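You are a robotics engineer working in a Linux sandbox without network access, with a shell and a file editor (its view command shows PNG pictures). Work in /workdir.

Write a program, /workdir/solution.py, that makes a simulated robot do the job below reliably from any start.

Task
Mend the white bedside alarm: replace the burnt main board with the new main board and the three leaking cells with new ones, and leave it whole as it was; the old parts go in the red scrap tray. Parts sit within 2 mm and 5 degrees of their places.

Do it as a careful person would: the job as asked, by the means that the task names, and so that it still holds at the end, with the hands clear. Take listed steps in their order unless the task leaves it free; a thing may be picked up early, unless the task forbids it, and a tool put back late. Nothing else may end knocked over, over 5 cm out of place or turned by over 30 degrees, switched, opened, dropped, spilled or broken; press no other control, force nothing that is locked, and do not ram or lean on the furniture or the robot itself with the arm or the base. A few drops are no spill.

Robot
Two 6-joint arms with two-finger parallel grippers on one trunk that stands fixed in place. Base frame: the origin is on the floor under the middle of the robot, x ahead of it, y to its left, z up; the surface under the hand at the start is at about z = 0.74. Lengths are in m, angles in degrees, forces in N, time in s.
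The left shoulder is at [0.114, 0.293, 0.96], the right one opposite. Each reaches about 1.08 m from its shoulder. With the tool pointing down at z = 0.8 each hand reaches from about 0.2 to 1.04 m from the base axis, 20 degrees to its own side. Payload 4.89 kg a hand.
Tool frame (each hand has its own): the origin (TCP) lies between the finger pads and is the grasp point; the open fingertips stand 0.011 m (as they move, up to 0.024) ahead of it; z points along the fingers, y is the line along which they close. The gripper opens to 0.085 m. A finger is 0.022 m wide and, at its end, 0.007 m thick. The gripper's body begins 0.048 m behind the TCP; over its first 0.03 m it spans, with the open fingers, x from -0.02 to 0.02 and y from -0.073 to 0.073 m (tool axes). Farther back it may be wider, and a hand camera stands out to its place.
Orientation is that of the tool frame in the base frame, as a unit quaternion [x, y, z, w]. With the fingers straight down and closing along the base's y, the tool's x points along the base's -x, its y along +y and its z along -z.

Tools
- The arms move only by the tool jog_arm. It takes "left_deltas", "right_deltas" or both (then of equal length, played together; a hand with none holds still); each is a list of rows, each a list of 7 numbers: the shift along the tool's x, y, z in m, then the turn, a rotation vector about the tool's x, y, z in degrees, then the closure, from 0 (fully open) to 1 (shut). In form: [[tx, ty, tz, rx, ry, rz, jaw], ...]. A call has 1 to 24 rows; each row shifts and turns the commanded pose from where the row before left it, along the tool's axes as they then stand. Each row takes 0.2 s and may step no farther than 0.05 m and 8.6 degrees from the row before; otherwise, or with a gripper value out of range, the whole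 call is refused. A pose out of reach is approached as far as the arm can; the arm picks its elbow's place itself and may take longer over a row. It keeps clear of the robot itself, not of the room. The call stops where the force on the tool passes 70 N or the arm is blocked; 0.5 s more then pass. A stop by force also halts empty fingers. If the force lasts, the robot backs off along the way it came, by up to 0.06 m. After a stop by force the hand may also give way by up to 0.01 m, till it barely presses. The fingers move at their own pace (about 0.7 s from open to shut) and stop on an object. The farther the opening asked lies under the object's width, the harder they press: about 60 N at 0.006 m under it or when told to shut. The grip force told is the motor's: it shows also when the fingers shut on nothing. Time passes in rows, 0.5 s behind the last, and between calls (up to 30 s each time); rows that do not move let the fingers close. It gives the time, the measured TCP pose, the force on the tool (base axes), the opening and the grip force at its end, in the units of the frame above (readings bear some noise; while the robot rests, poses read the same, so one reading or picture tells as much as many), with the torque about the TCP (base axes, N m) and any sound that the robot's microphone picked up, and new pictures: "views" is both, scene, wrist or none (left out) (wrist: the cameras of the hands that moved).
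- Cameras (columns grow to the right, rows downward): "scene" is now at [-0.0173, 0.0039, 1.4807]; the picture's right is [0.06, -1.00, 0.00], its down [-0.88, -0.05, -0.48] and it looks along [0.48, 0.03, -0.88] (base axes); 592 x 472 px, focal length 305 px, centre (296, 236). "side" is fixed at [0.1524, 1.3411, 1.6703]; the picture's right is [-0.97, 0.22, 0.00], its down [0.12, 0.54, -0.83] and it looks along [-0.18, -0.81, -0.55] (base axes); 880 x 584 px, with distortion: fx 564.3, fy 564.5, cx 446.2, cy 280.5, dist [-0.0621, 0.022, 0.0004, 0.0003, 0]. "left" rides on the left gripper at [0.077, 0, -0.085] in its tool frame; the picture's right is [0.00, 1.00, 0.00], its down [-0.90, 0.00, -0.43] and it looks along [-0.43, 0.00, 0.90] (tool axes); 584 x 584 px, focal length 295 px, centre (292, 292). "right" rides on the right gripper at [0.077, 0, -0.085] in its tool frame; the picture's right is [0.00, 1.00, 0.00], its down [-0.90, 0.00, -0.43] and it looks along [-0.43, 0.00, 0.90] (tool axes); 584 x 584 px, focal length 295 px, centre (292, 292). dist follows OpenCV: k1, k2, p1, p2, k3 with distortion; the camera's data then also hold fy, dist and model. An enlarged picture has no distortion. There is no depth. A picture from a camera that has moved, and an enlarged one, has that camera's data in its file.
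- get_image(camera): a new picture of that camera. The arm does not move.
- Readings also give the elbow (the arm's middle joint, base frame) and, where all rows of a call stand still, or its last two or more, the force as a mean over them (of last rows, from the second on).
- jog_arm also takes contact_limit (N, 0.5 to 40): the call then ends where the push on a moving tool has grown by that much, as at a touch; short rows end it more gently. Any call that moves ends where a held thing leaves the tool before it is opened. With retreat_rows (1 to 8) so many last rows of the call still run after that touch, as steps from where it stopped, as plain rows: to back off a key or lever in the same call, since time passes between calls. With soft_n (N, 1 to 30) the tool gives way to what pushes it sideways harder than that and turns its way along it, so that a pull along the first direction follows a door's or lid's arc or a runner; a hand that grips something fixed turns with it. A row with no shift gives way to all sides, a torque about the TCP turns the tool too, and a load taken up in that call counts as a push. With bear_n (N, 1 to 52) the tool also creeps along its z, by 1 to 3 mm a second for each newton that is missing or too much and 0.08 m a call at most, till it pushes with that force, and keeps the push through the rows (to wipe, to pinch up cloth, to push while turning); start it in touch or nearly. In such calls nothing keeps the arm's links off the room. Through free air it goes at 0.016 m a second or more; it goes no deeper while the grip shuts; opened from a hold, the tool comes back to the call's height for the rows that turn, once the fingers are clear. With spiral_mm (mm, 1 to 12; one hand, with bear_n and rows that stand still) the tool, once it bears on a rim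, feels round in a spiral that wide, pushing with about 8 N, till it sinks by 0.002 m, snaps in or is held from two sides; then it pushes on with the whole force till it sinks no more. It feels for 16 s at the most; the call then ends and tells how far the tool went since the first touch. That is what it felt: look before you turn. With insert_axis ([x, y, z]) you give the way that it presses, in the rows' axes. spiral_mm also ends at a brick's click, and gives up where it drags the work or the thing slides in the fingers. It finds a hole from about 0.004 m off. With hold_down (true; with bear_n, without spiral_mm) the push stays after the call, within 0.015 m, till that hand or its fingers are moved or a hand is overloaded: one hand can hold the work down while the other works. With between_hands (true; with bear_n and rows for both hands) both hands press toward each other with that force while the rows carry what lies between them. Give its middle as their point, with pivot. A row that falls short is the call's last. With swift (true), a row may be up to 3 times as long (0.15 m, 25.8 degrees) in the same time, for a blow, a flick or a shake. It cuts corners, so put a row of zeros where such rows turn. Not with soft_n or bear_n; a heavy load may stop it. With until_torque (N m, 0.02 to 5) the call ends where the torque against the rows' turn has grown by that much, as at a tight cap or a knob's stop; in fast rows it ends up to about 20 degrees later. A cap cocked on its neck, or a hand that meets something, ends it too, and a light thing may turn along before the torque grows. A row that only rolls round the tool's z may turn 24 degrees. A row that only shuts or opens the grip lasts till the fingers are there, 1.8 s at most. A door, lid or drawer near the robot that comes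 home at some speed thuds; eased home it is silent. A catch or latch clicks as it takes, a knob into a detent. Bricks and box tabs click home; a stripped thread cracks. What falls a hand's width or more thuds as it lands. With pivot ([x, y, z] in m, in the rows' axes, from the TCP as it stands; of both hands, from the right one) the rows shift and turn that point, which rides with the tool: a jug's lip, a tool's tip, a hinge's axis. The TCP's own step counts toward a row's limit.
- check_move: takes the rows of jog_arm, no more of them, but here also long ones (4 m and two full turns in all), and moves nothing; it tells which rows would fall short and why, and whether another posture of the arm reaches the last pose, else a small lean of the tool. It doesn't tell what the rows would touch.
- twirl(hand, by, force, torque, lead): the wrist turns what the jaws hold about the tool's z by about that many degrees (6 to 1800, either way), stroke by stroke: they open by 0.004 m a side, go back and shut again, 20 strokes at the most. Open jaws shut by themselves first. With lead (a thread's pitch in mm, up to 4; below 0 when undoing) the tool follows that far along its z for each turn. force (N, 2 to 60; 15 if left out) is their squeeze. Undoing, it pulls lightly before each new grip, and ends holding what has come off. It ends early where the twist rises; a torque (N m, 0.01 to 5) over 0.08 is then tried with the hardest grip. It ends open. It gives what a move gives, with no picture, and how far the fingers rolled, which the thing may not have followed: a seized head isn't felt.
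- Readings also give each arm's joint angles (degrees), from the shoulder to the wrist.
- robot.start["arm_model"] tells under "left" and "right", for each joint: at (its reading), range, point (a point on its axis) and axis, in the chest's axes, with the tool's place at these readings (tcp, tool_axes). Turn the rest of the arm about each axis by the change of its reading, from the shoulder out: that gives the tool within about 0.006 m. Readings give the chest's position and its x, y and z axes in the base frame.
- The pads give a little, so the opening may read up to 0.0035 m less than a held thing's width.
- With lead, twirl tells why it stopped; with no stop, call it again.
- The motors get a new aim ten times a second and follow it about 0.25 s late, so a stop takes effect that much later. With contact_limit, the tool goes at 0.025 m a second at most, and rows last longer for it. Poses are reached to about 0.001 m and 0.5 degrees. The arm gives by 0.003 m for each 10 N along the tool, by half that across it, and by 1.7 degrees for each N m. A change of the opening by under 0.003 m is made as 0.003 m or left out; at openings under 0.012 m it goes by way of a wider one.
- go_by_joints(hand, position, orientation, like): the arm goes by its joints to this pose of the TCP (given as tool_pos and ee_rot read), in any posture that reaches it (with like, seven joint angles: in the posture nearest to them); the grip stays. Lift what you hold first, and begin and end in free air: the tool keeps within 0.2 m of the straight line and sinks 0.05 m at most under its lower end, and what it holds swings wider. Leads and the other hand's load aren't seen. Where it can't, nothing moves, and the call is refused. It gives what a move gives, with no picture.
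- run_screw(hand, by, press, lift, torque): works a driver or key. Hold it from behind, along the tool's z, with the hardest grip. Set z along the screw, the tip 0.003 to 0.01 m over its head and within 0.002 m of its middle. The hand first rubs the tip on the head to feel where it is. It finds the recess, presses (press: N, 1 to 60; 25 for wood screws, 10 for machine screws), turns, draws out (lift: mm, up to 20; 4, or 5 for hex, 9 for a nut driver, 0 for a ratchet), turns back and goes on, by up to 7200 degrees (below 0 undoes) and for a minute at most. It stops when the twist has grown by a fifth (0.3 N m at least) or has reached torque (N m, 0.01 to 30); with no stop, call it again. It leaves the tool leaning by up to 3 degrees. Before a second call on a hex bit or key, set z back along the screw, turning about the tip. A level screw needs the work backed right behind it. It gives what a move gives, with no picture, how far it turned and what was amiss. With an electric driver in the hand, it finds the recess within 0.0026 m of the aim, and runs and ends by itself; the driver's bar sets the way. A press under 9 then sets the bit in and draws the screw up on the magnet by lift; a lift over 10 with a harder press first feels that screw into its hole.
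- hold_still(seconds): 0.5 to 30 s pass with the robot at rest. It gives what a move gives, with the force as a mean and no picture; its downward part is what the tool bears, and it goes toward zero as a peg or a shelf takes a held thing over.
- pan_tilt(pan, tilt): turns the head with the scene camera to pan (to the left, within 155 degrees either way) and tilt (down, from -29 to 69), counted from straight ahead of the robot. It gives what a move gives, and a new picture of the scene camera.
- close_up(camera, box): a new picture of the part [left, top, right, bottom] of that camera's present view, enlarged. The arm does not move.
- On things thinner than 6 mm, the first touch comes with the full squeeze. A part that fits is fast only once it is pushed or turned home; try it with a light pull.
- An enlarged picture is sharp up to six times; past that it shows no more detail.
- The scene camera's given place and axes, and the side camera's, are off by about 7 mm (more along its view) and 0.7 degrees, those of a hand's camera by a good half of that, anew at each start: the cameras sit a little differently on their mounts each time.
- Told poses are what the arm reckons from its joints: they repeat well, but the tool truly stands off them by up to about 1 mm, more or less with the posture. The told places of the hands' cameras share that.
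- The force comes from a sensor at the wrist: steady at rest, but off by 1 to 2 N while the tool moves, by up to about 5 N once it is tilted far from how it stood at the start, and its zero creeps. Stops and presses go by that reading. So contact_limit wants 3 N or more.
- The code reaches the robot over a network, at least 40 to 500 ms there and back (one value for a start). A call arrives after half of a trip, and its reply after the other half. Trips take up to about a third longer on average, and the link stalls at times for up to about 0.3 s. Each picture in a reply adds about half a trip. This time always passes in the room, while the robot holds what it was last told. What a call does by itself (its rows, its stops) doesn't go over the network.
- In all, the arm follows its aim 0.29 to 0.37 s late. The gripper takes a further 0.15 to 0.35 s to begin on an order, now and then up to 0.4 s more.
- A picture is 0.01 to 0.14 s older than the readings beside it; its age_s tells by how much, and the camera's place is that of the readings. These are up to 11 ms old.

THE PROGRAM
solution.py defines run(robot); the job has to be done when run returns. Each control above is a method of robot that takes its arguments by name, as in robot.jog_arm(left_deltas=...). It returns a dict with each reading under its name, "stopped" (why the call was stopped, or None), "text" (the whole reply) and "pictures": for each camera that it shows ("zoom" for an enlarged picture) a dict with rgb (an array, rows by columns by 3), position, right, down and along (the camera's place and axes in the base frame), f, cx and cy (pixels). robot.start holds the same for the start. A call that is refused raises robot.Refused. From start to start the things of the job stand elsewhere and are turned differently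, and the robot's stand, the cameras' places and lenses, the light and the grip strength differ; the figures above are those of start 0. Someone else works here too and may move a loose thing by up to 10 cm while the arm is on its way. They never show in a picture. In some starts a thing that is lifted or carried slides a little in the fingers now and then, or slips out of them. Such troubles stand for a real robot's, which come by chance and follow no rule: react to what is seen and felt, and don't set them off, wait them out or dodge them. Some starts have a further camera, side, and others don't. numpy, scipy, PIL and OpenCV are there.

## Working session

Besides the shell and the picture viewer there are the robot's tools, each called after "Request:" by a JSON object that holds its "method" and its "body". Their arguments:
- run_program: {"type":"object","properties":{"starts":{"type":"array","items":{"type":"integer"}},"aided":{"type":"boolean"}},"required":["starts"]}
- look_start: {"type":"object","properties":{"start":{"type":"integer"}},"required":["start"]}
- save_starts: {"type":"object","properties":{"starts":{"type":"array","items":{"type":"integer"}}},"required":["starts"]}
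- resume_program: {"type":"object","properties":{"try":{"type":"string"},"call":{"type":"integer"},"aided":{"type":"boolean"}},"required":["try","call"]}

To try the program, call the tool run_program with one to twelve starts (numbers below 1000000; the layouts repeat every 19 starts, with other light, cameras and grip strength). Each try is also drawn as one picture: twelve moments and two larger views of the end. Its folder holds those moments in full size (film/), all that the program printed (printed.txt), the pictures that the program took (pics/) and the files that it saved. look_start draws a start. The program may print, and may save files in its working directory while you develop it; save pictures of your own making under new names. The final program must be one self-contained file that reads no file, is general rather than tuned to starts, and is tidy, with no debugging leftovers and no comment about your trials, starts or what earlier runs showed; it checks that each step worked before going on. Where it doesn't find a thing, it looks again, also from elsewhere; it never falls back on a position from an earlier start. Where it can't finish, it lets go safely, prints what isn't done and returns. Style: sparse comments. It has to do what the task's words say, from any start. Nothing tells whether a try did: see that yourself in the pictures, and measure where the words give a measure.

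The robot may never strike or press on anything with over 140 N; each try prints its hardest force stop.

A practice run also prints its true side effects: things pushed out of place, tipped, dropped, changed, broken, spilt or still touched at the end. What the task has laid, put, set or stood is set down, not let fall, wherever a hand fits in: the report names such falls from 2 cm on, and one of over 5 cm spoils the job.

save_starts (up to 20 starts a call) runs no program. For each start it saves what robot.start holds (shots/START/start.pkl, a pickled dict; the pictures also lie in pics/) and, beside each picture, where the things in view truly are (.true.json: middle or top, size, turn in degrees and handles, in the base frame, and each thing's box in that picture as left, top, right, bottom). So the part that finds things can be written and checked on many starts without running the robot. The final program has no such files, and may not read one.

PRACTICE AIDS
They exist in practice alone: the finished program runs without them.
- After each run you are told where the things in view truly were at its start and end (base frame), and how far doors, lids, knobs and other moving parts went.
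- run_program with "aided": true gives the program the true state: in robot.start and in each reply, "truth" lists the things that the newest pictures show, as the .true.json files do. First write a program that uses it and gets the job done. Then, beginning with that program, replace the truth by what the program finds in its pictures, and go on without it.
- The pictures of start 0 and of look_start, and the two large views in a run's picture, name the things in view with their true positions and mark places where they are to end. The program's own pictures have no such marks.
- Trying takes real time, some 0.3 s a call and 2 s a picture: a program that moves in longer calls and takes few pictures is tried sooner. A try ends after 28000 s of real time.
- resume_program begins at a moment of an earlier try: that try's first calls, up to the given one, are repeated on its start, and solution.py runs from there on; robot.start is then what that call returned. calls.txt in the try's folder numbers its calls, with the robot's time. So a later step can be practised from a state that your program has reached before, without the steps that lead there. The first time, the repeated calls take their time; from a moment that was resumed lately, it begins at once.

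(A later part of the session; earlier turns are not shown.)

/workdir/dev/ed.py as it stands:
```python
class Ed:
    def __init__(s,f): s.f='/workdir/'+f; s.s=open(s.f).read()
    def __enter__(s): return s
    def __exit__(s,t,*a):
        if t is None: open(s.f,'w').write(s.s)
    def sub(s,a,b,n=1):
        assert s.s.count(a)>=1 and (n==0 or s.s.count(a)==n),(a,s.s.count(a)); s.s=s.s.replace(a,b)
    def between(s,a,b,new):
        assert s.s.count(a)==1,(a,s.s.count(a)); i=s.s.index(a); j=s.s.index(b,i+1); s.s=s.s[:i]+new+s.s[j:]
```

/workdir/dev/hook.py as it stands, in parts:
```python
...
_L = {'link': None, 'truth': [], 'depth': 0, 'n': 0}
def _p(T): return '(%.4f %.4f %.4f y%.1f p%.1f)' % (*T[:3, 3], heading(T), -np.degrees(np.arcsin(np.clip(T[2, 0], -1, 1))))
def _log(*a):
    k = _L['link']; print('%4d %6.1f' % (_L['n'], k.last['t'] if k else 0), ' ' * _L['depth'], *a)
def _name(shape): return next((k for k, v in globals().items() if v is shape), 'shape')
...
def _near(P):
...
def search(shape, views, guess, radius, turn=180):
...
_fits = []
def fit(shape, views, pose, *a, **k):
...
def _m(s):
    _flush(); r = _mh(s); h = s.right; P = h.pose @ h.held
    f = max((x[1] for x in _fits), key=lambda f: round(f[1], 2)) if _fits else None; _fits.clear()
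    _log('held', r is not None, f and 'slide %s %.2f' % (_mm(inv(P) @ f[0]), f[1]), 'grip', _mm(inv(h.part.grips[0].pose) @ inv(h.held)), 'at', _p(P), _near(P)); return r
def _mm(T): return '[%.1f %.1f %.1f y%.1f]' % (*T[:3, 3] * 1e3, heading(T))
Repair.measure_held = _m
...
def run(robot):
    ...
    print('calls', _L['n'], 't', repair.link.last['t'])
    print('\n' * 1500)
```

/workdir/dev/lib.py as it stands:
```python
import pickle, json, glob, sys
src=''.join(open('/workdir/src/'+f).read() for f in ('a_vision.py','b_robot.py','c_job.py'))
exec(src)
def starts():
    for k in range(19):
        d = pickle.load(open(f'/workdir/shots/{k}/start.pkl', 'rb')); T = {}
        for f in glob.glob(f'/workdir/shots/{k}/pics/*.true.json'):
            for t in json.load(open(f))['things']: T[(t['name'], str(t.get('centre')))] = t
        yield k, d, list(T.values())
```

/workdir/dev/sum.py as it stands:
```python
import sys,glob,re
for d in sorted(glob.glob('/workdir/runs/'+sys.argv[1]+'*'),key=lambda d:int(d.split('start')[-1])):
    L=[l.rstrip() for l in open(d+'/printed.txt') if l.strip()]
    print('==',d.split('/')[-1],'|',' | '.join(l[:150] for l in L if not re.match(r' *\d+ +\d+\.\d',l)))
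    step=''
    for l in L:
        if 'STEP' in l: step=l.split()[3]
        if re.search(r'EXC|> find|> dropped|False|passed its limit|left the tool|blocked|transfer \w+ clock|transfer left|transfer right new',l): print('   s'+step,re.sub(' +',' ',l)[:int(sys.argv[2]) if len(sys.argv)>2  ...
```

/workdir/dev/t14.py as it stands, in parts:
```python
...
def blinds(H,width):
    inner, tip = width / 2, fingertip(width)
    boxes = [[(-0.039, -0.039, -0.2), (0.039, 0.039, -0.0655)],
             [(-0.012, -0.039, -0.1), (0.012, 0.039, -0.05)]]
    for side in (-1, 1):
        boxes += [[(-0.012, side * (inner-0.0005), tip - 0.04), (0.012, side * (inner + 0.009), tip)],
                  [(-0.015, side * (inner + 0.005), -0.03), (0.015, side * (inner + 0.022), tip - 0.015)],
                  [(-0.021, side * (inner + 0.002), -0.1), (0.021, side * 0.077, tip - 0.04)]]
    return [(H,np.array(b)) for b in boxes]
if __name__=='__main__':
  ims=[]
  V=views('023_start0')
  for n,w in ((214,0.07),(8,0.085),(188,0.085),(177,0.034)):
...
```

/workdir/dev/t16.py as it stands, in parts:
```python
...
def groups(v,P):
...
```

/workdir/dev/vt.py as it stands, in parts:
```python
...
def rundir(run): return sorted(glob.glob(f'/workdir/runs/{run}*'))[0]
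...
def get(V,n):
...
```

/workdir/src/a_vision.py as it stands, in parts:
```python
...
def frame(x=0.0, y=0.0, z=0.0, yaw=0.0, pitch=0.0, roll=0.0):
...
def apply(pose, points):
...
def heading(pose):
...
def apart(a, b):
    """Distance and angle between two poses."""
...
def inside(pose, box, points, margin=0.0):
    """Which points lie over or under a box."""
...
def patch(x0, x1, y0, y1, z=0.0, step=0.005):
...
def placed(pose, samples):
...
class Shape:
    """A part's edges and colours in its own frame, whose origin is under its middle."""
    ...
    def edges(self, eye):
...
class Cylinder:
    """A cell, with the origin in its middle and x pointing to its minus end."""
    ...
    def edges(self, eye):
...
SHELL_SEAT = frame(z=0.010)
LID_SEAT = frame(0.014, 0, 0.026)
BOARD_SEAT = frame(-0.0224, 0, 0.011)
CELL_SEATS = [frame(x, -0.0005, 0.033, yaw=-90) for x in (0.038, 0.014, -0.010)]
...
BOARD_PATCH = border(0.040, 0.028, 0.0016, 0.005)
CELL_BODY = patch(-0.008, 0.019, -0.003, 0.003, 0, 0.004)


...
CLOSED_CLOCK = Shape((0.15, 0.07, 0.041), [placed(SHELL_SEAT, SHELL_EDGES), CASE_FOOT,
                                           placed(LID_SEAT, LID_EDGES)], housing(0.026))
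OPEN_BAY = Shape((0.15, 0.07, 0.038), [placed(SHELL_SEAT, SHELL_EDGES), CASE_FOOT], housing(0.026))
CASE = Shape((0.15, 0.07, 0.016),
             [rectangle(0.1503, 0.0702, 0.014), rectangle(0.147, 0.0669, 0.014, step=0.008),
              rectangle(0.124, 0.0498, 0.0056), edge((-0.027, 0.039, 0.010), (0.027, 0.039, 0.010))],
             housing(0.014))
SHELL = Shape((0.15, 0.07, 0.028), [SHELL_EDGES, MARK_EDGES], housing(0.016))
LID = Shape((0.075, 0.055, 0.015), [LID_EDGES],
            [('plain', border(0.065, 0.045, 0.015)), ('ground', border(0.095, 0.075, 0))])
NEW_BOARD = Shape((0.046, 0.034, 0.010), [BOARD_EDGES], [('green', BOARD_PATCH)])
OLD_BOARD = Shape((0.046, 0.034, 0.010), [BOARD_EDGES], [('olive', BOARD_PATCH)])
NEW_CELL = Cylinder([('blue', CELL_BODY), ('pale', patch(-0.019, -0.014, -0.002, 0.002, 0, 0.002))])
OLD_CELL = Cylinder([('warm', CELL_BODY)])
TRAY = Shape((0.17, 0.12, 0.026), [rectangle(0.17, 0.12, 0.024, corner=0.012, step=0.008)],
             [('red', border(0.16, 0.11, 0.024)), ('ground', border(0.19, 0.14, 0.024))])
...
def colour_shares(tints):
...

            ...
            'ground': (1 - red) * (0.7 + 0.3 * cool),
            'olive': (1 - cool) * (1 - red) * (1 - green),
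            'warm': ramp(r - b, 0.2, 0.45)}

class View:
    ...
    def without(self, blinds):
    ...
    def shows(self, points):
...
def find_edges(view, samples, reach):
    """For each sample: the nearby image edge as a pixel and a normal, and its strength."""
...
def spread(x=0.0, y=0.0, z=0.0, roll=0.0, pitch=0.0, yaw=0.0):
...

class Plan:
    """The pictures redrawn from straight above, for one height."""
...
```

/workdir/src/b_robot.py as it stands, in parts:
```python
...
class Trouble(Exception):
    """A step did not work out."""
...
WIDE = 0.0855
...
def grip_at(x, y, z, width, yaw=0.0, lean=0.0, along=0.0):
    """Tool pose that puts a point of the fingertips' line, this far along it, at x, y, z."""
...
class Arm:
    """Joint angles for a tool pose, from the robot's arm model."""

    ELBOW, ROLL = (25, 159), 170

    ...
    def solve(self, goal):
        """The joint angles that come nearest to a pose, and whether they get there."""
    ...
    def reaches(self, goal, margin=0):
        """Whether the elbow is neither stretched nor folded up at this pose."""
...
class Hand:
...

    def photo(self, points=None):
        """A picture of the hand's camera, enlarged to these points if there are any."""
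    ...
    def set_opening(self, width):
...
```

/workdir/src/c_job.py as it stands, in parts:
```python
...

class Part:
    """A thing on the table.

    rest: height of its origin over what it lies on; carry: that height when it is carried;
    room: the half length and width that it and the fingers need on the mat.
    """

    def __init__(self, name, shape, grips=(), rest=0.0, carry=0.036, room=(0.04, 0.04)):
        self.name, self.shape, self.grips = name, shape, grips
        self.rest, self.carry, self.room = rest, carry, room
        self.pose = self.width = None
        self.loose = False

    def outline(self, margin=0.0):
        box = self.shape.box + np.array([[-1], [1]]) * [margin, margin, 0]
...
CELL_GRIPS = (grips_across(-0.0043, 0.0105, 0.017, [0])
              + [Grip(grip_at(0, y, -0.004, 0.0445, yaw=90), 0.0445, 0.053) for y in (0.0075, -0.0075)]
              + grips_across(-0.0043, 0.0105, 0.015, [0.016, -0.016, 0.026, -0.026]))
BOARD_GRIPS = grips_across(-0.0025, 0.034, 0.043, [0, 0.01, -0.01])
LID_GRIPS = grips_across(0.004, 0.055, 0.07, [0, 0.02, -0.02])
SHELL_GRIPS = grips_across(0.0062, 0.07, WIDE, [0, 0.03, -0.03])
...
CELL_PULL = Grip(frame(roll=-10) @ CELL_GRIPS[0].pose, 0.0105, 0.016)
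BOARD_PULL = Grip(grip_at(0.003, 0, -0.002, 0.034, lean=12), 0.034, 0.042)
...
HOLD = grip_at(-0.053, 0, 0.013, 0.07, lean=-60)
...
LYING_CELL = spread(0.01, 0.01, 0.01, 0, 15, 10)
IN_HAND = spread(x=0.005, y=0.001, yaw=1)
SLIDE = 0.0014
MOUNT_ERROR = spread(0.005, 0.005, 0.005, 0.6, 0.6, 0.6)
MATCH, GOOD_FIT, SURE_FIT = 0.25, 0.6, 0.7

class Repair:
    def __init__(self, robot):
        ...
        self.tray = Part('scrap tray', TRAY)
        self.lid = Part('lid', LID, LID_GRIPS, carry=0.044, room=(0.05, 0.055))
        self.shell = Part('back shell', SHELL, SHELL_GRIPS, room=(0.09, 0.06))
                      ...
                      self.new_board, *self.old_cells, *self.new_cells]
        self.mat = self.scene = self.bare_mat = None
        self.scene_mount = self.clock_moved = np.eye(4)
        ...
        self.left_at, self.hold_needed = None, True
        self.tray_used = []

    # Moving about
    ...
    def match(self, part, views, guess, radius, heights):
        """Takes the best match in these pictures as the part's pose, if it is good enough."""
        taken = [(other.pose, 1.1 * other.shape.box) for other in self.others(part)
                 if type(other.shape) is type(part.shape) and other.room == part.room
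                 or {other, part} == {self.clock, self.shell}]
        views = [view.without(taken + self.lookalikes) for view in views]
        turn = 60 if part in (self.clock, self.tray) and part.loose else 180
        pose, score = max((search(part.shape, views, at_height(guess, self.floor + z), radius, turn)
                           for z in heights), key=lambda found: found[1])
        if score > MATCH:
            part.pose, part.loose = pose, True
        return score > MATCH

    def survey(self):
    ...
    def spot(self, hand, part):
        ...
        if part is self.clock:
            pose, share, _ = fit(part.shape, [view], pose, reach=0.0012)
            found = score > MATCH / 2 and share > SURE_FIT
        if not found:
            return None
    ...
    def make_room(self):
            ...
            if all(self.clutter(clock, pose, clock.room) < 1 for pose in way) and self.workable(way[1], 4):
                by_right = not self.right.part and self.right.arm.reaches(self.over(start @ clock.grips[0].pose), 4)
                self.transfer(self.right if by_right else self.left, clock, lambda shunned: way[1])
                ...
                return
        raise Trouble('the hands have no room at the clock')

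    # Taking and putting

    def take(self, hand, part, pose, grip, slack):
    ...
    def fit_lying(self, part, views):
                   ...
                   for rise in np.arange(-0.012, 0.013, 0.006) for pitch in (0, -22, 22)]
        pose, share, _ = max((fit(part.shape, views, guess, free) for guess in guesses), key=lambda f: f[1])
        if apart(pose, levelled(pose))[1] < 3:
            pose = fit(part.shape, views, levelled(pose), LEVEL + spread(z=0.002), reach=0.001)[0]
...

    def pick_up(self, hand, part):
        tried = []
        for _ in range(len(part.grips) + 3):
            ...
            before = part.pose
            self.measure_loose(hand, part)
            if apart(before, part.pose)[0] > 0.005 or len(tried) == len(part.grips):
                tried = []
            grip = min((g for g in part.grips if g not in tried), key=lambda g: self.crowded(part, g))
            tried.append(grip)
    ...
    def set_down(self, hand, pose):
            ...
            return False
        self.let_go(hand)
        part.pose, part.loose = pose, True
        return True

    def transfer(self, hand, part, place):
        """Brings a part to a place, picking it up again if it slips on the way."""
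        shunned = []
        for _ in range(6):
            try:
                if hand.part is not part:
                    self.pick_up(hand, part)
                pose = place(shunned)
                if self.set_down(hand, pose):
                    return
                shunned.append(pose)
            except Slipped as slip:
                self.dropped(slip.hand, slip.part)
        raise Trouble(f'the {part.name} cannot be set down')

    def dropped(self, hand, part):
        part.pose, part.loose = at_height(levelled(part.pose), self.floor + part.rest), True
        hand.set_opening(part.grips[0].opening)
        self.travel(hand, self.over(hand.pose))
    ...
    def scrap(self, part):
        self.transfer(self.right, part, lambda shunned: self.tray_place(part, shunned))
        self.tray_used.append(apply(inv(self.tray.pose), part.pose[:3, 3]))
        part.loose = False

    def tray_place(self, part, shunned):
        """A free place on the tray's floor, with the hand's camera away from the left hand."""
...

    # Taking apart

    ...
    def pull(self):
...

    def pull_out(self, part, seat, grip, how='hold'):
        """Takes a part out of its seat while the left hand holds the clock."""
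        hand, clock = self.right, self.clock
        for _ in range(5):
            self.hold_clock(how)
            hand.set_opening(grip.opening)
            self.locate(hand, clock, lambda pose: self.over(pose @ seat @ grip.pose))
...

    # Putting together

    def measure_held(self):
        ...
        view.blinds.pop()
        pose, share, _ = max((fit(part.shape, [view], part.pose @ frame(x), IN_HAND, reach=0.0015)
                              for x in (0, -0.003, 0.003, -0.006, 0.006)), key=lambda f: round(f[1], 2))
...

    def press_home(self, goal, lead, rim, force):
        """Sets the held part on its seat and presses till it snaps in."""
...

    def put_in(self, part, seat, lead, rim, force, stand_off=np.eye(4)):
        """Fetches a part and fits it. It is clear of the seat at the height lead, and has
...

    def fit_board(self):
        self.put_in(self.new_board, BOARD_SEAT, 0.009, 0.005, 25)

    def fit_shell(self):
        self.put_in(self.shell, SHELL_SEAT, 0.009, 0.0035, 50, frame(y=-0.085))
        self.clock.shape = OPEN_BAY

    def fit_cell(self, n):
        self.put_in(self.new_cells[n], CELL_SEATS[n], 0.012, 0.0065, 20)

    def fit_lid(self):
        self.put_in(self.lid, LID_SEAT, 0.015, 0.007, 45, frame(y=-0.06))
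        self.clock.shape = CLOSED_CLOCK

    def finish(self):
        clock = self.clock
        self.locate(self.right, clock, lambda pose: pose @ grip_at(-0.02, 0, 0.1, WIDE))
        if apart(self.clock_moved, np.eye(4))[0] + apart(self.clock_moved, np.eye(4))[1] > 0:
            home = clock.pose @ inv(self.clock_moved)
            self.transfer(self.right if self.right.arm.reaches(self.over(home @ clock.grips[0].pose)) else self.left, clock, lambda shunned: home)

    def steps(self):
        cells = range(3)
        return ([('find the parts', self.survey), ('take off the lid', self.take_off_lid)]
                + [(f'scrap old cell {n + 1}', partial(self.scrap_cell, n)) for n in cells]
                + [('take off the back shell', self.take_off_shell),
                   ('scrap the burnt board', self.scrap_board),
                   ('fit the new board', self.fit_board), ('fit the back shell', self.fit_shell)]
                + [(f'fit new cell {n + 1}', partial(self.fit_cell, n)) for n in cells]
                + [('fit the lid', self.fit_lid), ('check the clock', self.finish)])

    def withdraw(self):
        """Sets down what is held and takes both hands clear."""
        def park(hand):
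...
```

View /workdir/pics/a.png

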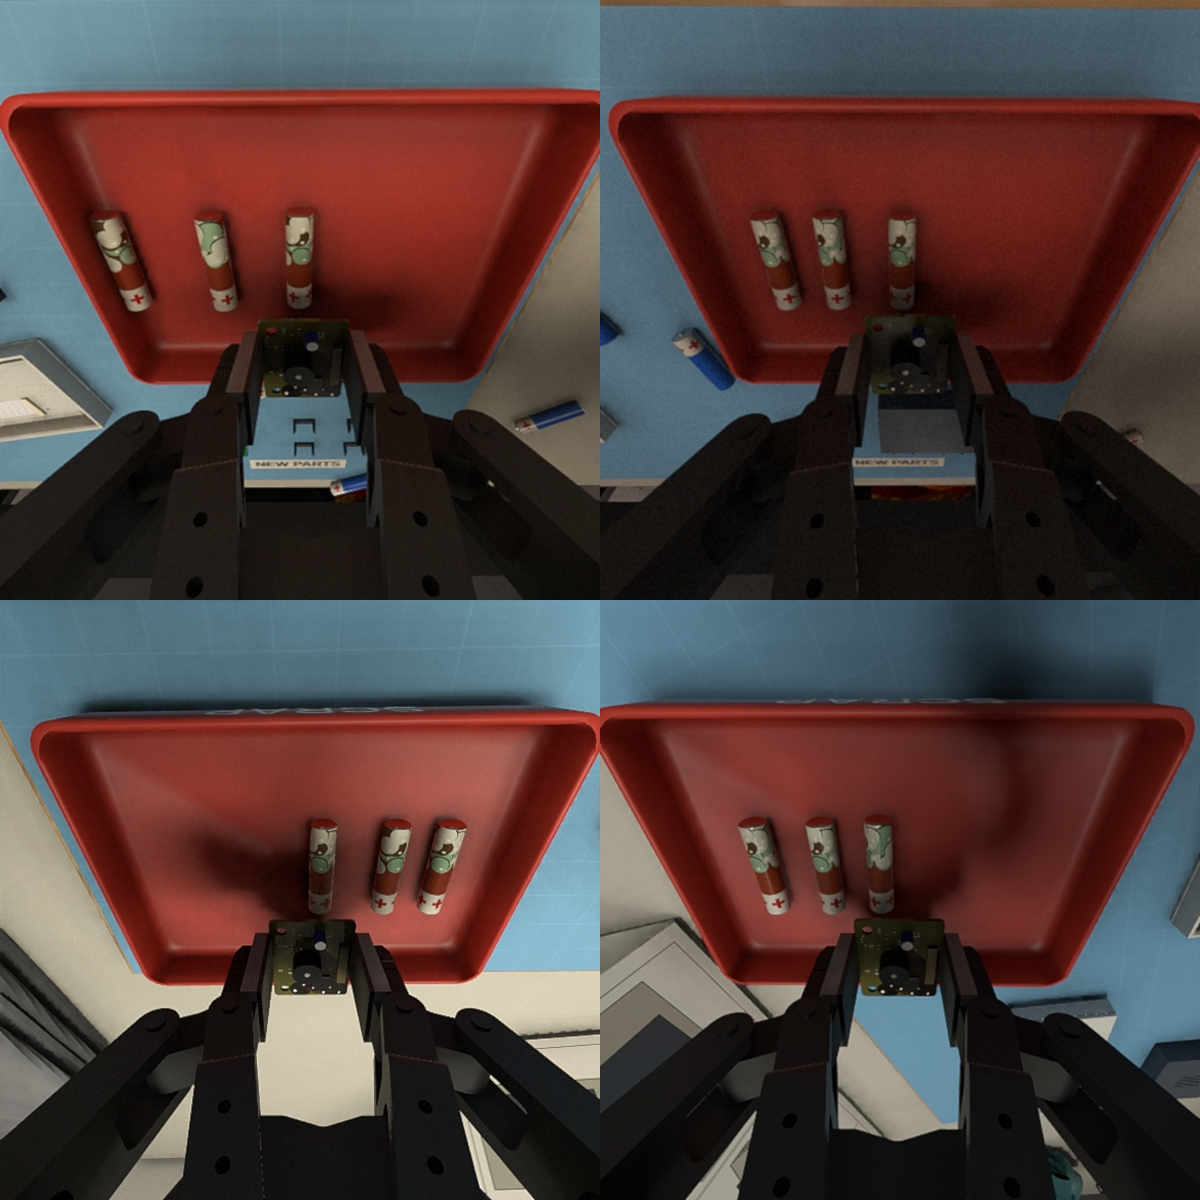

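```bash
cd /workdir && cp -r src src_v2 && cd dev && cat > e1.py <<'E'
from ed import Ed
with Ed('src/a_vision.py') as e:
    e.sub("CELL_BODY = patch(-0.008, 0.019, -0.003, 0.003, 0, 0.004)\n", "PLUS_BAND = patch(-0.02, -0.012, -0.003, 0.003, 0.002, 0.002)\n")
    e.sub("[('olive', BOARD_PATCH)]", "[('dull', BOARD_PATCH)]")
    e.between("NEW_CELL = Cylinder(", "TRAY = ", """NEW_CELL = Cylinder([('blue', patch(-0.008, 0.019, -0.003, 0.003, 0, 0.004)),
                     ('pale', patch(-0.019, -0.014, -0.002, 0.002, 0, 0.002))])
OLD_CELL = Cylinder([('warm', patch(-0.008, -0.003, -0.002, 0.002, 0.004, 0.002)),
                     ('dull', patch(-0.02, -0.012, -0.003, 0.003, 0.004, 0.002))])
""")
    e.sub("PLUS_BAND = patch(-0.02, -0.012, -0.003, 0.003, 0.002, 0.002)\n", "")
    e.sub("'olive': (1 - cool) * (1 - red) * (1 - green),", "'dull': (1 - cool) * (1 - red),")
    e.sub("SHELL = Shape((0.15, 0.07, 0.028),", "SHELL = Shape((0.15, 0.07, 0.016),")
    e.sub('''class Plan:''', '''def best_fit(shape, views, guesses, *free, **options):
    """The pose and share of the best fit from several guesses; the first wins a tie."""
    return max((fit(shape, views, guess, *free, **options)[:2] for guess in guesses), key=lambda f: f[1])


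def fit_in_fingers(shape, view, pose):
    """Fits a held part along its x by the edges across it; the fingers fix the rest."""
    samples = shape.edges(apply(inv(pose), view.pose[:3, 3]))
    across = samples[(np.abs(samples[:, 3]) < 0.5) & view.shows(apply(pose, samples[:, :3]))]
    guesses = [pose @ frame(x / 1000) for x in (0, -2, 2, -4, 4, -6, 6)]
    pose, share = best_fit(Shape((0, 0, 0), [across], ()), [view], guesses, spread(x=0.005), reach=0.0012)
    return pose, 2 * share


class Plan:''')
with Ed('src/b_robot.py') as e:
    e.sub("ELBOW, ROLL = (25, 159), 170", "ELBOW, ROLL = (25, 156.5), 170")
    e.between("        boxes = [[(-0.039, -0.039, -0.2)", "    def photo(", '''        boxes = [[(-0.039, -0.039, -0.2), (0.039, 0.039, -0.0655)],
                 [(-0.012, -0.039, -0.1), (0.012, 0.039, -0.05)]]
        for side in (-1, 1):
            boxes += [[(-0.012, side * inner, tip - 0.04), (0.012, side * (inner + 0.009), tip)],
                      [(-0.015, side * (inner + 0.005), -0.03), (0.015, side * (inner + 0.022), tip - 0.015)],
                      [(-0.021, side * (inner + 0.002), -0.1), (0.021, side * 0.077, tip - 0.04)]]
        blinds = [(self.pose, np.array(box)) for box in boxes]
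        return blinds + ([(self.pose @ self.held, 1.03 * self.part.shape.box)] if self.part else [])

''')
with Ed('src/c_job.py') as e:
    e.between("class Part:", "    def outline(", '''class Part:
    """A thing on the table.

    seat: its pose in the clock; rest: height of its origin over what it lies on; carry: that
    height when it is carried; room: the half length and width that it and the fingers need.
    """

    def __init__(self, name, shape, grips=(), seat=None, rest=0.0, carry=0.036, room=(0.04, 0.04)):
        self.name, self.shape, self.grips, self.seat = name, shape, grips, seat
        self.rest, self.carry, self.room = rest, carry, room
        self.pose = self.width = None
        self.loose = self.fitted = False

''')
    e.between("IN_HAND = ", "MOUNT_ERROR", "SLIDE = 0.0012\nTRAY_FLOOR = 0.004\n")
    e.between("        self.lid = Part(", "        self.mat = self.scene", '''        self.lid = Part('lid', LID, LID_GRIPS, LID_SEAT, carry=0.044, room=(0.05, 0.055))
        self.shell = Part('back shell', SHELL, SHELL_GRIPS, SHELL_SEAT, room=(0.09, 0.06))
        self.old_board = Part('burnt board', OLD_BOARD, BOARD_GRIPS, BOARD_SEAT, rest=0.002)
        self.new_board = Part('new board', NEW_BOARD, BOARD_GRIPS, BOARD_SEAT, rest=0.002)
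        self.old_cells, self.new_cells = (
            [Part(f'{age} cell {n}', shape, CELL_GRIPS, seat, Cylinder.RADIUS, 0.0495)
             for n, seat in enumerate(CELL_SEATS, 1)]
            for age, shape in (('old', OLD_CELL), ('new', NEW_CELL)))
        self.parts = [self.clock, self.tray, self.lid, self.shell, self.old_board,
                      self.new_board, *self.old_cells, *self.new_cells]
        for part in (self.lid, self.shell, self.old_board, *self.old_cells):
            part.fitted = True
''')
    e.sub("        self.tray_used = []\n", "        self.scrapped = {}\n")
    e.between("        taken = [(other.pose, 1.1", "        turn = 60", '''        taken = [(other.pose, 1.1 * other.shape.box) for other in self.others(part)
                 if other.grips is part.grips or {other, part} == {self.clock, self.shell}]
        taken += [(self.clock.pose @ other.seat, 1.1 * other.shape.box) for other in self.parts
                  if other.fitted and other.shape is part.shape]
        taken += [(self.tray.pose @ pose, 1.2 * other.shape.box) for other, pose in self.scrapped.items()
                  if other.shape is part.shape]
        views = [view.without(taken + self.lookalikes) for view in views]
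''')
    e.between("            pose, share, _ = fit(part.shape, [view], pose, reach=0.0012)\n            found", "        if not found:", '''            rims = ((0, 0), (0.0016, 0), (-0.0016, 0), (0, 0.0016), (0, -0.0016))
            guesses = [guess @ frame(*rim) for guess in (pose, part.pose) for rim in rims]
            pose, share = best_fit(part.shape, [view], guesses, reach=0.0012)
            found = score > MATCH / 2 and share > SURE_FIT
''')
    e.sub("        pose, share, _ = max((fit(part.shape, views, guess, free) for guess in guesses), key=lambda f: f[1])\n", "        pose, share = best_fit(part.shape, views, guesses, free)\n")
    e.between("    def transfer(", "    def dropped(", '''    def transfer(self, hand, part, place):
        """Brings a part to a place, picking it up again if it slips on the way."""
        shunned = []
        for _ in range(6):
            try:
                if hand.part is not part:
                    self.pick_up(hand, part)
                if hand.part is not part:
                    return
                pose = place(shunned)
                if self.set_down(hand, pose):
                    return
                shunned.append(pose)
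            except Slipped as slip:
                self.dropped(slip.hand, slip.part)
        raise Trouble(f'the {part.name} cannot be set down')

''')
    e.sub('''    def pick_up(self, hand, part):
''', '''    def in_tray(self, part):
        return inside(self.tray.pose, TRAY.box, part.pose[:3, 3], -0.008) and part.pose[2, 3] < self.floor + 0.024

    def pick_up(self, hand, part):
        """Takes up a loose part; an old one that turns out to lie in the tray is left there."""
''')
    e.sub('''            self.measure_loose(hand, part)
            if apart(before''', '''            self.measure_loose(hand, part)
            if part.shape in (OLD_CELL, OLD_BOARD) and self.in_tray(part):
                return
            if apart(before''')
    e.sub('''        self.tray_used.append(apply(inv(self.tray.pose), part.pose[:3, 3]))
        part.loose = False
''', '''        self.scrapped[part], part.loose = inv(self.tray.pose) @ part.pose, False
''')
    e.between("    def tray_place(", "    # Taking apart", '''    def across_tray(self, pose):
        """The pose turned across the tray, with the hand's camera away from the left hand."""
        yaw = heading(pose) + 90
        return frame(*pose[:3, 3], yaw + 180 * round((heading(self.clock.pose) - yaw) / 180))

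    def tray_place(self, part, shunned):
        """A free place on the tray's floor."""
        if apply(inv(self.clock.pose), self.tray.pose[:3, 3])[0] < 0.05:
            self.left_away()
        self.locate(self.right, self.tray,
                    lambda pose: self.carrying(self.right, self.across_tray(pose) @ frame(-0.03)))
        used = [*self.scrapped.values(), *(inv(self.tray.pose) @ pose for pose in shunned)]
        xs = (0.046, 0.01, -0.02, -0.046) if part is self.old_board else (-0.056, -0.03, -0.004, 0.022, 0.05)
        spots = [frame(x, y, TRAY_FLOOR + part.rest) for y in (0, 0.025, -0.025) for x in xs]
        spot = max(spots, key=lambda spot: min([0.02] + [apart(spot, other)[0] for other in used]))
        return self.across_tray(self.tray.pose @ spot)

    def check_tray(self):
        """Looks that the old parts lie in the tray, and brings back those that do not."""
        for _ in range(3):
            view = self.locate(self.right, self.tray,
                               lambda pose: self.across_tray(pose) @ grip_at(-0.03, 0, 0.09, WIDE))
            self.scrapped, missing = {}, []
            for part in (self.old_board, *self.old_cells):
                if self.match(part, [view], self.tray.pose, 0.08, [TRAY_FLOOR + part.rest]) and self.in_tray(part):
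                    self.scrapped[part] = inv(self.tray.pose) @ part.pose
                else:
                    missing.append(part)
                part.loose = False
            if not missing:
                return
            for part in missing:
                self.find(self.right, part, 1)
                self.scrap(part)
        raise Trouble('not all old parts are seen in the tray')

''')
    e.between("    def pull_out(", "    # Putting together", '''    def pull_out(self, part, grip, how='hold'):
        """Takes a part out of its seat while the left hand holds the clock."""
        hand, clock = self.right, self.clock
        for _ in range(5):
            if not part.fitted:
                return
            self.hold_clock(how)
            hand.set_opening(grip.opening)
            self.locate(hand, clock, lambda pose: self.over(pose @ part.seat @ grip.pose))
            part.pose = clock.pose @ part.seat
            if self.left_at and self.take(hand, part, part.pose @ grip.pose, grip, 0.002):
                try:
                    part.fitted = not self.pull()
                    if part.fitted:
                        self.let_go(hand)
                except Slipped:
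                    self.dropped(hand, part)
                    part.loose = 'pop' in self.link.heard
                    part.fitted = not part.loose
            if part.fitted:
                self.right_aside()
                self.left_away()
        if part.fitted:
            raise Trouble(f'the {part.name} does not come out')

    def take_off_lid(self):
        self.make_room()
        self.shell.pose = self.clock.pose
        for_shell = self.free_place(self.right, self.shell), np.array([[-1], [1]]) * self.shell.room
        self.pull_out(self.lid, LID_GRIPS[0])
        self.clock.shape = OPEN_BAY
        self.park(self.right, self.lid, [for_shell])

    def scrap_cell(self, cell):
        self.pull_out(cell, CELL_PULL)
        self.scrap(cell)

    def take_off_shell(self):
        self.pull_out(self.shell, SHELL_PULL, 'pinch')
        self.clock.shape = CASE
        self.park(self.right, self.shell)

    def scrap_board(self):
        self.pull_out(self.old_board, BOARD_PULL)
        self.hold_needed = False
        self.scrap(self.old_board)

''')
    e.between("        pose, share, _ = max((fit(part.shape, [view], part.pose @ frame(x), IN_HAND", "    def press_home", '''        pose, share = fit_in_fingers(part.shape, view, part.pose)
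        return inv(hand.pose) @ pose if share > GOOD_FIT and apart(pose, part.pose)[0] < SLIDE else None

''')
    e.sub("def put_in(self, part, seat, lead,", "def put_in(self, part, lead,")
    e.sub('''        hand, clock = self.right, self.clock
        misses = 0
        for _ in range(10):
''', '''        hand, clock, seat = self.right, self.clock, part.seat
        misses = 0
        for _ in range(10):
''')
    e.sub('''                        self.let_go(hand)
                        return
                    misses += 1''', '''                        part.fitted = True
                        self.let_go(hand)
                        return
                    misses += 1''')
    e.between("    def fit_board(", "    def withdraw(", '''    def fit_board(self):
        self.put_in(self.new_board, 0.009, 0.005, 25)

    def fit_shell(self):
        self.put_in(self.shell, 0.009, 0.0035, 50, frame(y=-0.087))
        self.clock.shape = OPEN_BAY

    def fit_cell(self, cell):
        self.put_in(cell, 0.012, 0.0065, 20)

    def fit_lid(self):
        self.put_in(self.lid, 0.015, 0.007, 45, frame(y=-0.06))
        self.clock.shape = CLOSED_CLOCK

    def finish(self):
        """Looks that the clock is whole, and puts it back if it had to be moved."""
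        clock = self.clock
        self.locate(self.right, clock, lambda pose: pose @ grip_at(-0.02, 0, 0.1, WIDE))
        home = clock.pose @ inv(self.clock_moved)
        if not np.allclose(self.clock_moved, np.eye(4)) and self.clutter(clock, home, clock.room) < 1:
            self.move_clock(home)

    def steps(self):
        return ([('find the parts', self.survey), ('take off the lid', self.take_off_lid)]
                + [(f'scrap {cell.name}', partial(self.scrap_cell, cell)) for cell in self.old_cells]
                + [('take off the back shell', self.take_off_shell),
                   ('scrap the burnt board', self.scrap_board),
                   ('fit the new board', self.fit_board), ('fit the back shell', self.fit_shell)]
                + [(f'fit {cell.name}', partial(self.fit_cell, cell)) for cell in self.new_cells]
                + [('fit the lid', self.fit_lid), ('check the clock', self.finish),
                   ('check the tray', self.check_tray)])

''')
    e.between("                by_right = not self.right.part", "        raise Trouble('the hands have no room", '''                return self.move_clock(way[1])
''')
    e.sub('''    # Taking and putting
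''', '''    def move_clock(self, pose):
        clock, start = self.clock, self.clock.pose
        in_reach = all(self.right.arm.reaches(self.over(at @ clock.grips[0].pose), 4) for at in (start, pose))
        self.transfer(self.right if in_reach and not self.right.part else self.left, clock, lambda shunned: pose)
        self.clock_moved = self.clock_moved @ inv(start) @ pose

    # Taking and putting
''')
with Ed('dev/hook.py') as e:
    e.sub("k = _L['link']; print('%4d %6.1f' % (_L['n'], k.last['t'] if k else 0), ' ' * _L['depth'], *a)", "k = _L['link']; print('%4d %6.1f' % (_L['n'], k.last['t'] if k else 0), ' ' * _L['depth'], *a, file=_LOG, flush=True)")
    e.sub("def _p(T):", "_LOG = open('log.txt', 'w')\ndef _p(T):")
    e.between("    f = max((x[1] for x in _fits)", "def _mm(", """    f = max((x[1] for x in _fits), key=lambda f: f[1]) if _fits else None; _fits.clear()
    _log('held', r is not None, f and 'slide %s %.2f' % (_mm(inv(P) @ f[0]), 2 * f[1]), 'grip', _mm(inv(h.part.grips[0].pose) @ inv(h.held)), 'at', _p(P), _near(P)); return r
""")
    e.sub("    print('\\n' * 1500)\n", "")
with Ed('dev/sum.py') as e:
    e.sub("    L=[l.rstrip() for l in open(d+'/printed.txt') if l.strip()]\n", "    L=[l.rstrip() for f in ('/log.txt','/printed.txt') if glob.glob(d+f) for l in open(d+f) if l.strip()]\n")
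E
python3 e1.py && cat > t18.py <<'E'
from t14 import *
import re
SH={'cell':NEW_CELL,'shell':SHELL,'lid':LID,'main':NEW_BOARD}; W={'cell':.0105,'shell':.07,'lid':.055,'main':.034}
for run in ('023_start0','023_start2','023_start3','023_start4'):
    V=views(run); L=open(rundir(run)+'/printed.txt').read().splitlines(); step=0; out=[]
    for l in L:
        if 'STEP' in l: step=int(l.split()[3])
        if ' held ' in l and 'slide' in l:
            n=int(l.split()[0]); k={7:'main',8:'shell',12:'lid'}.get(step,'cell'); v=get(V,n); H=V[n]['hand']; v.blinds=blinds(H,W[k]); P=H@V[n]['held']
            r=[]
            for off in (0,0.003,-0.005):
                Q,sh=fit_in_fingers(SH[k],v,P@frame(off)); r.append('%.1f/%.2f'%((inv(P)@Q)[0,3]*1e3,sh))
            out.append(k+' '+' '.join(r))
        m=re.search(r'^ *(\d+) .* search TRAY r 0.015 \((\S+) (\S+) (\S+) y(\S+) ',l)
        if m and step==6:
            n=int(m[1]); P=frame(*map(float,m.groups()[1:])); w=get(V,n)
            for k in range(4):
                Q,sc=search(OLD_CELL,[w],P@frame(z=0.009),0.08); out.append('old %s %d %.2f'%((apply(inv(P),Q[:3,3])*1e3).round(0)[:2],round(heading(inv(P)@Q)),sc)); w=w.without([(Q,1.2*OLD_CELL.box)])
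    print(run,' | '.join(out))
E
python3 t18.py
```

```text
023_start0 old [-36.  -1.] 90 0.69 | old [-1.  0.] 90 0.64 | old [-75.   0.] 85 0.54 | old [-73.  37.] 90 0.22 | main -0.2/1.00 -0.2/1.00 -0.2/1.00 | main 0.2/1.00 0.2/1.00 0.2/1.00 | shell -0.9/0.76 -0.9/0.76 -0.9/0.76 | shell -1.1/0.76 -1.1/0.76 -1.1/0.76
023_start2 old [-33.   4.] 90 0.69 | old [-4.  4.] 90 0.66 | old [-56.   3.] 90 0.63 | old [77. 58.] 175 0.19 | main -0.0/1.00 -0.0/1.00 -0.0/1.00 | main 0.3/1.00 0.3/1.00 0.3/1.00 | shell -1.0/0.76 -1.0/0.76 -1.0/0.76 | shell -1.3/0.76 -1.3/0.76 -1.3/0.76 | cell -0.2/1.00 -0.2/1.00 -0.2/1.00 | cell -0.3/1.00 4.9/1.00 -0.3/1.00 | cell -0.4/1.00 -0.4/1.00 -0.4/1.00 | cell -0.3/1.00 -0.3/1.00 -0.3/1.00 | cell -0.1/1.00 -0.1/1.00 -0.1/1.00 | cell -0.2/1.00 5.1/1.00 -0.2/1.00 | cell -0.4/1.00 -0.4/1.00 -0.4/1.00 | cell 0.0/1.00 0.0/1.00 0.0/1.00 | cell -0.0/1.00 -0.1/1.00 -0.1/1.00
023_start3 old [-5.  9.] 90 0.65 | old [-36.  10.] 90 0.57 | old [-58.   1.] -95 0.56 | old [-52. -18.] -175 0.25 | main -0.2/1.00 -0.2/1.00 -0.2/1.00 | main -0.0/1.00 -0.0/1.00 -0.0/1.00 | shell -1.4/0.76 -1.4/0.76 -1.4/0.76 | shell -1.4/0.76 -1.4/0.76 -1.4/0.76 | cell -0.1/0.93 -0.1/0.93 -0.1/0.93 | cell 0.1/1.00 0.1/1.00 0.1/1.00 | cell -0.5/1.00 -0.5/1.00 -0.5/1.00 | cell 0.1/1.00 0.1/1.00 0.1/1.00 | cell -0.2/1.00 -0.2/1.00 -0.2/1.00 | cell -0.2/1.00 -0.2/1.00 -0.2/1.00 | cell -0.3/1.00 -0.3/1.00 -0.3/1.00 | cell -0.3/1.00 -0.3/1.00 -0.3/1.00 | lid -0.0/1.00 -0.0/1.00 -0.0/1.00 | lid -0.4/0.85 -0.4/0.85 -0.4/0.85
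023_start4 old [-30.  -0.] 90 0.62 | old [-8. -8.] -90 0.61 | old [-56.  -1.] 90 0.57 | old [-93.  23.] 60 0.26 | main -0.2/0.96 -0.2/0.96 -0.2/0.96 | main -0.1/1.00 -0.1/1.00 -0.1/1.00 | shell 1.4/0.73 1.4/0.73 1.4/0.73 | shell -0.1/0.76 -0.1/0.76 -0.1/0.76 | shell 0.9/0.73 0.9/0.73 0.9/0.73
```

```bash
cd /workdir/dev && cat > e2.py <<'E'
from ed import Ed
with Ed('src/a_vision.py') as e:
    e.between("    guesses = [pose @ frame(x / 1000)", "class Plan:", '''    ends, free = Shape((0, 0, 0), [across], ()), spread(x=0.005, z=0.0007)
    fits = [fit(ends, [view], pose @ frame(x), free, reach=0.0012) for x in np.arange(-3, 4) * 0.002]
    pose, share, _ = max(fits, key=lambda f: np.sqrt(find_edges(view, placed(f[0], across), 0.0002)[2]).sum())
    return pose, 2 * share


''')
with Ed('src/c_job.py') as e:
    e.sub('''        if score > MATCH:
            part.pose, part.loose = pose, True
        return score > MATCH
''','''        found = score > (CELL_MATCH if part.grips is CELL_GRIPS else MATCH)
        if found:
            part.pose, part.loose = pose, True
        return found
''')
    e.sub("MATCH, GOOD_FIT, SURE_FIT = 0.25, 0.6, 0.7","MATCH, CELL_MATCH, GOOD_FIT, SURE_FIT = 0.25, 0.33, 0.6, 0.7")
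E
python3 e2.py; sed -i "s|r.append('%.1f/%.2f'%((inv(P)@Q)\[0,3\]\*1e3,sh))|r.append('%.1f,%.1f/%.2f'%((inv(P)@Q)[0,3]*1e3,(inv(P)@Q)[2,3]*1e3,sh))|; s/(0,0.003,-0.005)/(0,0.003)/; s/if m and step==6/if 0/" t18.py; python3 t18.py; grep -h "search NEW_CELL r 0.5" ../runs/02[23]*/printed.txt | awk '{print $NF}' | sort | tr '\n' ' '; cat t3.py | head -30
```

```text
023_start0 main 1.1,1.1/0.96 1.1,1.1/0.96 | main 0.1,-0.1/1.00 0.1,-0.1/1.00 | shell -0.1,0.6/1.00 -1.8,-0.7/0.76 | shell 0.1,0.8/1.00 -1.8,-0.6/0.76
023_start2 main 1.5,1.6/1.00 1.5,1.6/1.00 | main 0.2,-0.1/1.00 0.2,-0.1/1.00 | shell 0.7,1.3/1.00 -1.1,-0.0/0.76 | shell -1.1,0.1/0.76 -1.1,0.1/0.76 | cell -0.2,0.0/1.00 -0.2,0.0/1.00 | cell -0.2,0.2/1.00 -0.1,0.2/1.00 | cell -0.1,0.3/1.00 -0.2,0.3/1.00 | cell -0.0,0.3/1.00 -0.0,0.3/1.00 | cell -0.2,-0.1/1.00 -0.2,-0.1/1.00 | cell -0.0,0.3/1.00 -0.0,0.3/1.00 | cell -0.2,0.3/1.00 -0.2,0.3/1.00 | cell -0.1,-0.1/1.00 -0.1,-0.1/1.00 | cell 0.1,0.2/1.00 0.1,0.2/1.00
023_start3 main 1.2,1.4/1.00 1.2,1.4/1.00 | main 0.1,0.2/1.00 0.1,0.2/1.00 | shell -2.1,-0.5/0.76 -2.1,-0.5/0.76 | shell -2.2,-0.6/0.76 -2.1,-0.5/0.76 | cell -0.1,-0.0/0.93 -0.1,-0.0/0.93 | cell 0.2,0.0/1.00 0.2,0.1/1.00 | cell -0.5,0.0/1.00 -0.5,0.0/1.00 | cell -0.1,-0.2/1.00 -0.1,-0.2/1.00 | cell -0.2,-0.1/1.00 -0.2,-0.1/1.00 | cell -0.3,-0.1/1.00 -0.3,-0.1/1.00 | cell -0.3,0.0/1.00 -0.3,0.0/1.00 | cell -0.2,0.1/1.00 -0.2,0.1/1.00 | lid 1.1,0.9/0.67 1.1,0.9/0.67 | lid 0.0,0.3/0.85 1.1,1.1/0.56
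023_start4 main 0.1,0.6/1.00 0.1,0.6/1.00 | main 0.2,0.5/1.00 0.2,0.5/1.00 | shell 1.2,-0.3/0.74 1.2,-0.3/0.74 | shell -0.6,-0.4/0.76 1.3,1.0/1.00 | shell 0.9,-0.0/0.73 0.9,-0.0/0.73
0.50 0.51 0.53 0.55 0.63 0.64 0.64 0.65 0.68 0.68 0.69 0.72 0.73 0.73 0.73 from vt import *
from kin import starts
def tint(v,P):
    P=P[v.shows(P)]
    if len(P)<3: return None
    c=np.log(v.sample(v.pixels(P)[0][None])[0]+8); return np.r_[np.median(c[:,[0,2]]-c[:,1:2],0),np.median(c.mean(1))].round(2)
for k,d,T in starts():
    g=lambda n:[t for t in T if n in t['name']][0]
    m=g('project'); M=frame(*m['centre'][:2],.751,m['yaw']); t=g('tray'); c=g('back shell'); l=g('bay lid')
    out=[]
    for cam in ('scene','right'):
        v=View(d['pictures'][cam])
        out+=[cam,tint(v,apply(M,patch(-.28,.28,-.14,.14,0,.02))),tint(v,apply(M,patch(-.3,.3,.175,.2,-.011,.02))),tint(v,apply(frame(*t['top'],t['yaw']),patch(-.05,.05,-.03,.03))),tint(v,apply(frame(*l['centre'],l['yaw']),patch(-.015,.015,-.01,.01,.007)))]
    print(k,*[o if isinstance(o,str) or o is None else ' '.join('%5.2f'%x for x in o)+' |' for o in out])
```

```bash
cd /workdir/dev && cat > e2.py <<'E'
from ed import Ed
with Ed('src/a_vision.py') as e:
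    e.between('''    """Fits a held part along its x''', "    fits = [fit(ends", '''    """Fits a held part along its x by the edges across it that are not seen too obliquely."""
    samples = shape.edges(apply(inv(pose), view.pose[:3, 3]))
    across = samples[(np.abs(samples[:, 3]) < 0.5) & (samples[:, 0] > -0.045)
                     & view.shows(apply(pose, samples[:, :3]))]
    ends, free = Shape((0, 0, 0), [across], ()), spread(x=0.005)
''')
E
python3 e2.py;  sed -i "s|r.append('%.1f,%.1f/%.2f'%((inv(P)@Q)\[0,3\]\*1e3,(inv(P)@Q)\[2,3\]\*1e3,sh))|r.append('%.1f/%.2f'%((inv(P)@Q)[0,3]*1e3,sh))|" t18.py; python3 t18.py; cat > t19.py <<'E'
from lib import *
class R: pass
for k,d,T in starts():
    c=[t for t in T if 'back shell' in t['name']][0]; P=frame(*c['centre'][:2],.751,c['yaw'])
    l=Arm(d,'left'); r=Arm(d,'right')
    print(k,c['centre'][:2],c['yaw'],[round(l.solve(P@g)[0][2]) for g in (HOLD,PINCH)],end=' | ')
E
python3 t19.py
```

```text
023_start0 main -0.2/1.00 -0.2/1.00 | main 0.2/1.00 0.2/1.00 | shell -0.0/0.59 -2.9/0.41 | shell 0.2/0.79 0.2/0.79
023_start2 main -0.0/1.00 -0.0/1.00 | main 0.3/1.00 0.3/1.00 | shell 0.9/0.86 0.9/0.86 | shell 0.8/0.90 0.8/0.90 | cell -0.2/1.00 -0.2/1.00 | cell -0.3/1.00 -0.3/1.00 | cell -0.4/1.00 -0.4/1.00 | cell -0.3/1.00 -0.3/1.00 | cell -0.1/1.00 -0.1/1.00 | cell -0.2/1.00 -0.2/1.00 | cell -0.4/1.00 -0.4/1.00 | cell 0.0/1.00 0.0/1.00 | cell -0.0/1.00 -0.1/1.00
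023_start3 main -0.2/1.00 -0.2/1.00 | main -0.0/1.00 -0.0/1.00 | shell 0.1/0.79 0.1/0.79 | shell 0.1/0.79 0.1/0.79 | cell -0.1/0.93 -0.1/0.93 | cell 0.1/1.00 0.1/1.00 | cell -0.5/1.00 -0.5/1.00 | cell 0.1/1.00 0.1/1.00 | cell -0.2/1.00 -0.2/1.00 | cell -0.2/1.00 -0.2/1.00 | cell -0.3/1.00 -0.3/1.00 | cell -0.3/1.00 -0.3/1.00 | lid -0.0/1.00 -0.0/1.00 | lid -0.4/0.85 -0.4/0.85
023_start4 main -0.2/0.96 -0.2/0.96 | main -0.1/1.00 -0.1/1.00 | shell 1.3/0.83 1.3/0.83 | shell 1.4/0.79 1.4/0.79 | shell 0.9/0.90 0.9/0.90
0 [0.391, 0.173] -79.0 [158, 156] | 1 [0.411, 0.159] -134.0 [110, 123] | 2 [0.38, 0.145] -57.0 [173, 165] | 3 [0.45, 0.075] -128.0 [106, 116] | 4 [0.344, 0.077] -79.0 [165, 157] | 5 [0.393, 0.15] -96.0 [143, 146] | 6 [0.517, 0.081] -106.0 [115, 119] | 7 [0.462, 0.171] -72.0 [153, 148] | 8 [0.412, 0.114] -67.0 [162, 155] | 9 [0.374, 0.033] -111.0 [133, 135] | 10 [0.501, 0.15] -122.0 [103, 115] | 11 [0.524, 0.193] -109.0 [110, 119] | 12 [0.386, 0.169] -134.0 [114, 128] | 13 [0.527, 0.15] -68.0 [145, 139] | 14 [0.447, 0.28] -98.0 [128, 137] | 15 [0.654, 0.209] -105.0 [90, 99] | 16 [0.427, 0.195] -60.0 [167, 160] | 17 [0.54, 0.171] -104.0 [112, 119] | 18 [0.469, 0.219] -106.0 [121, 130] | 
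```

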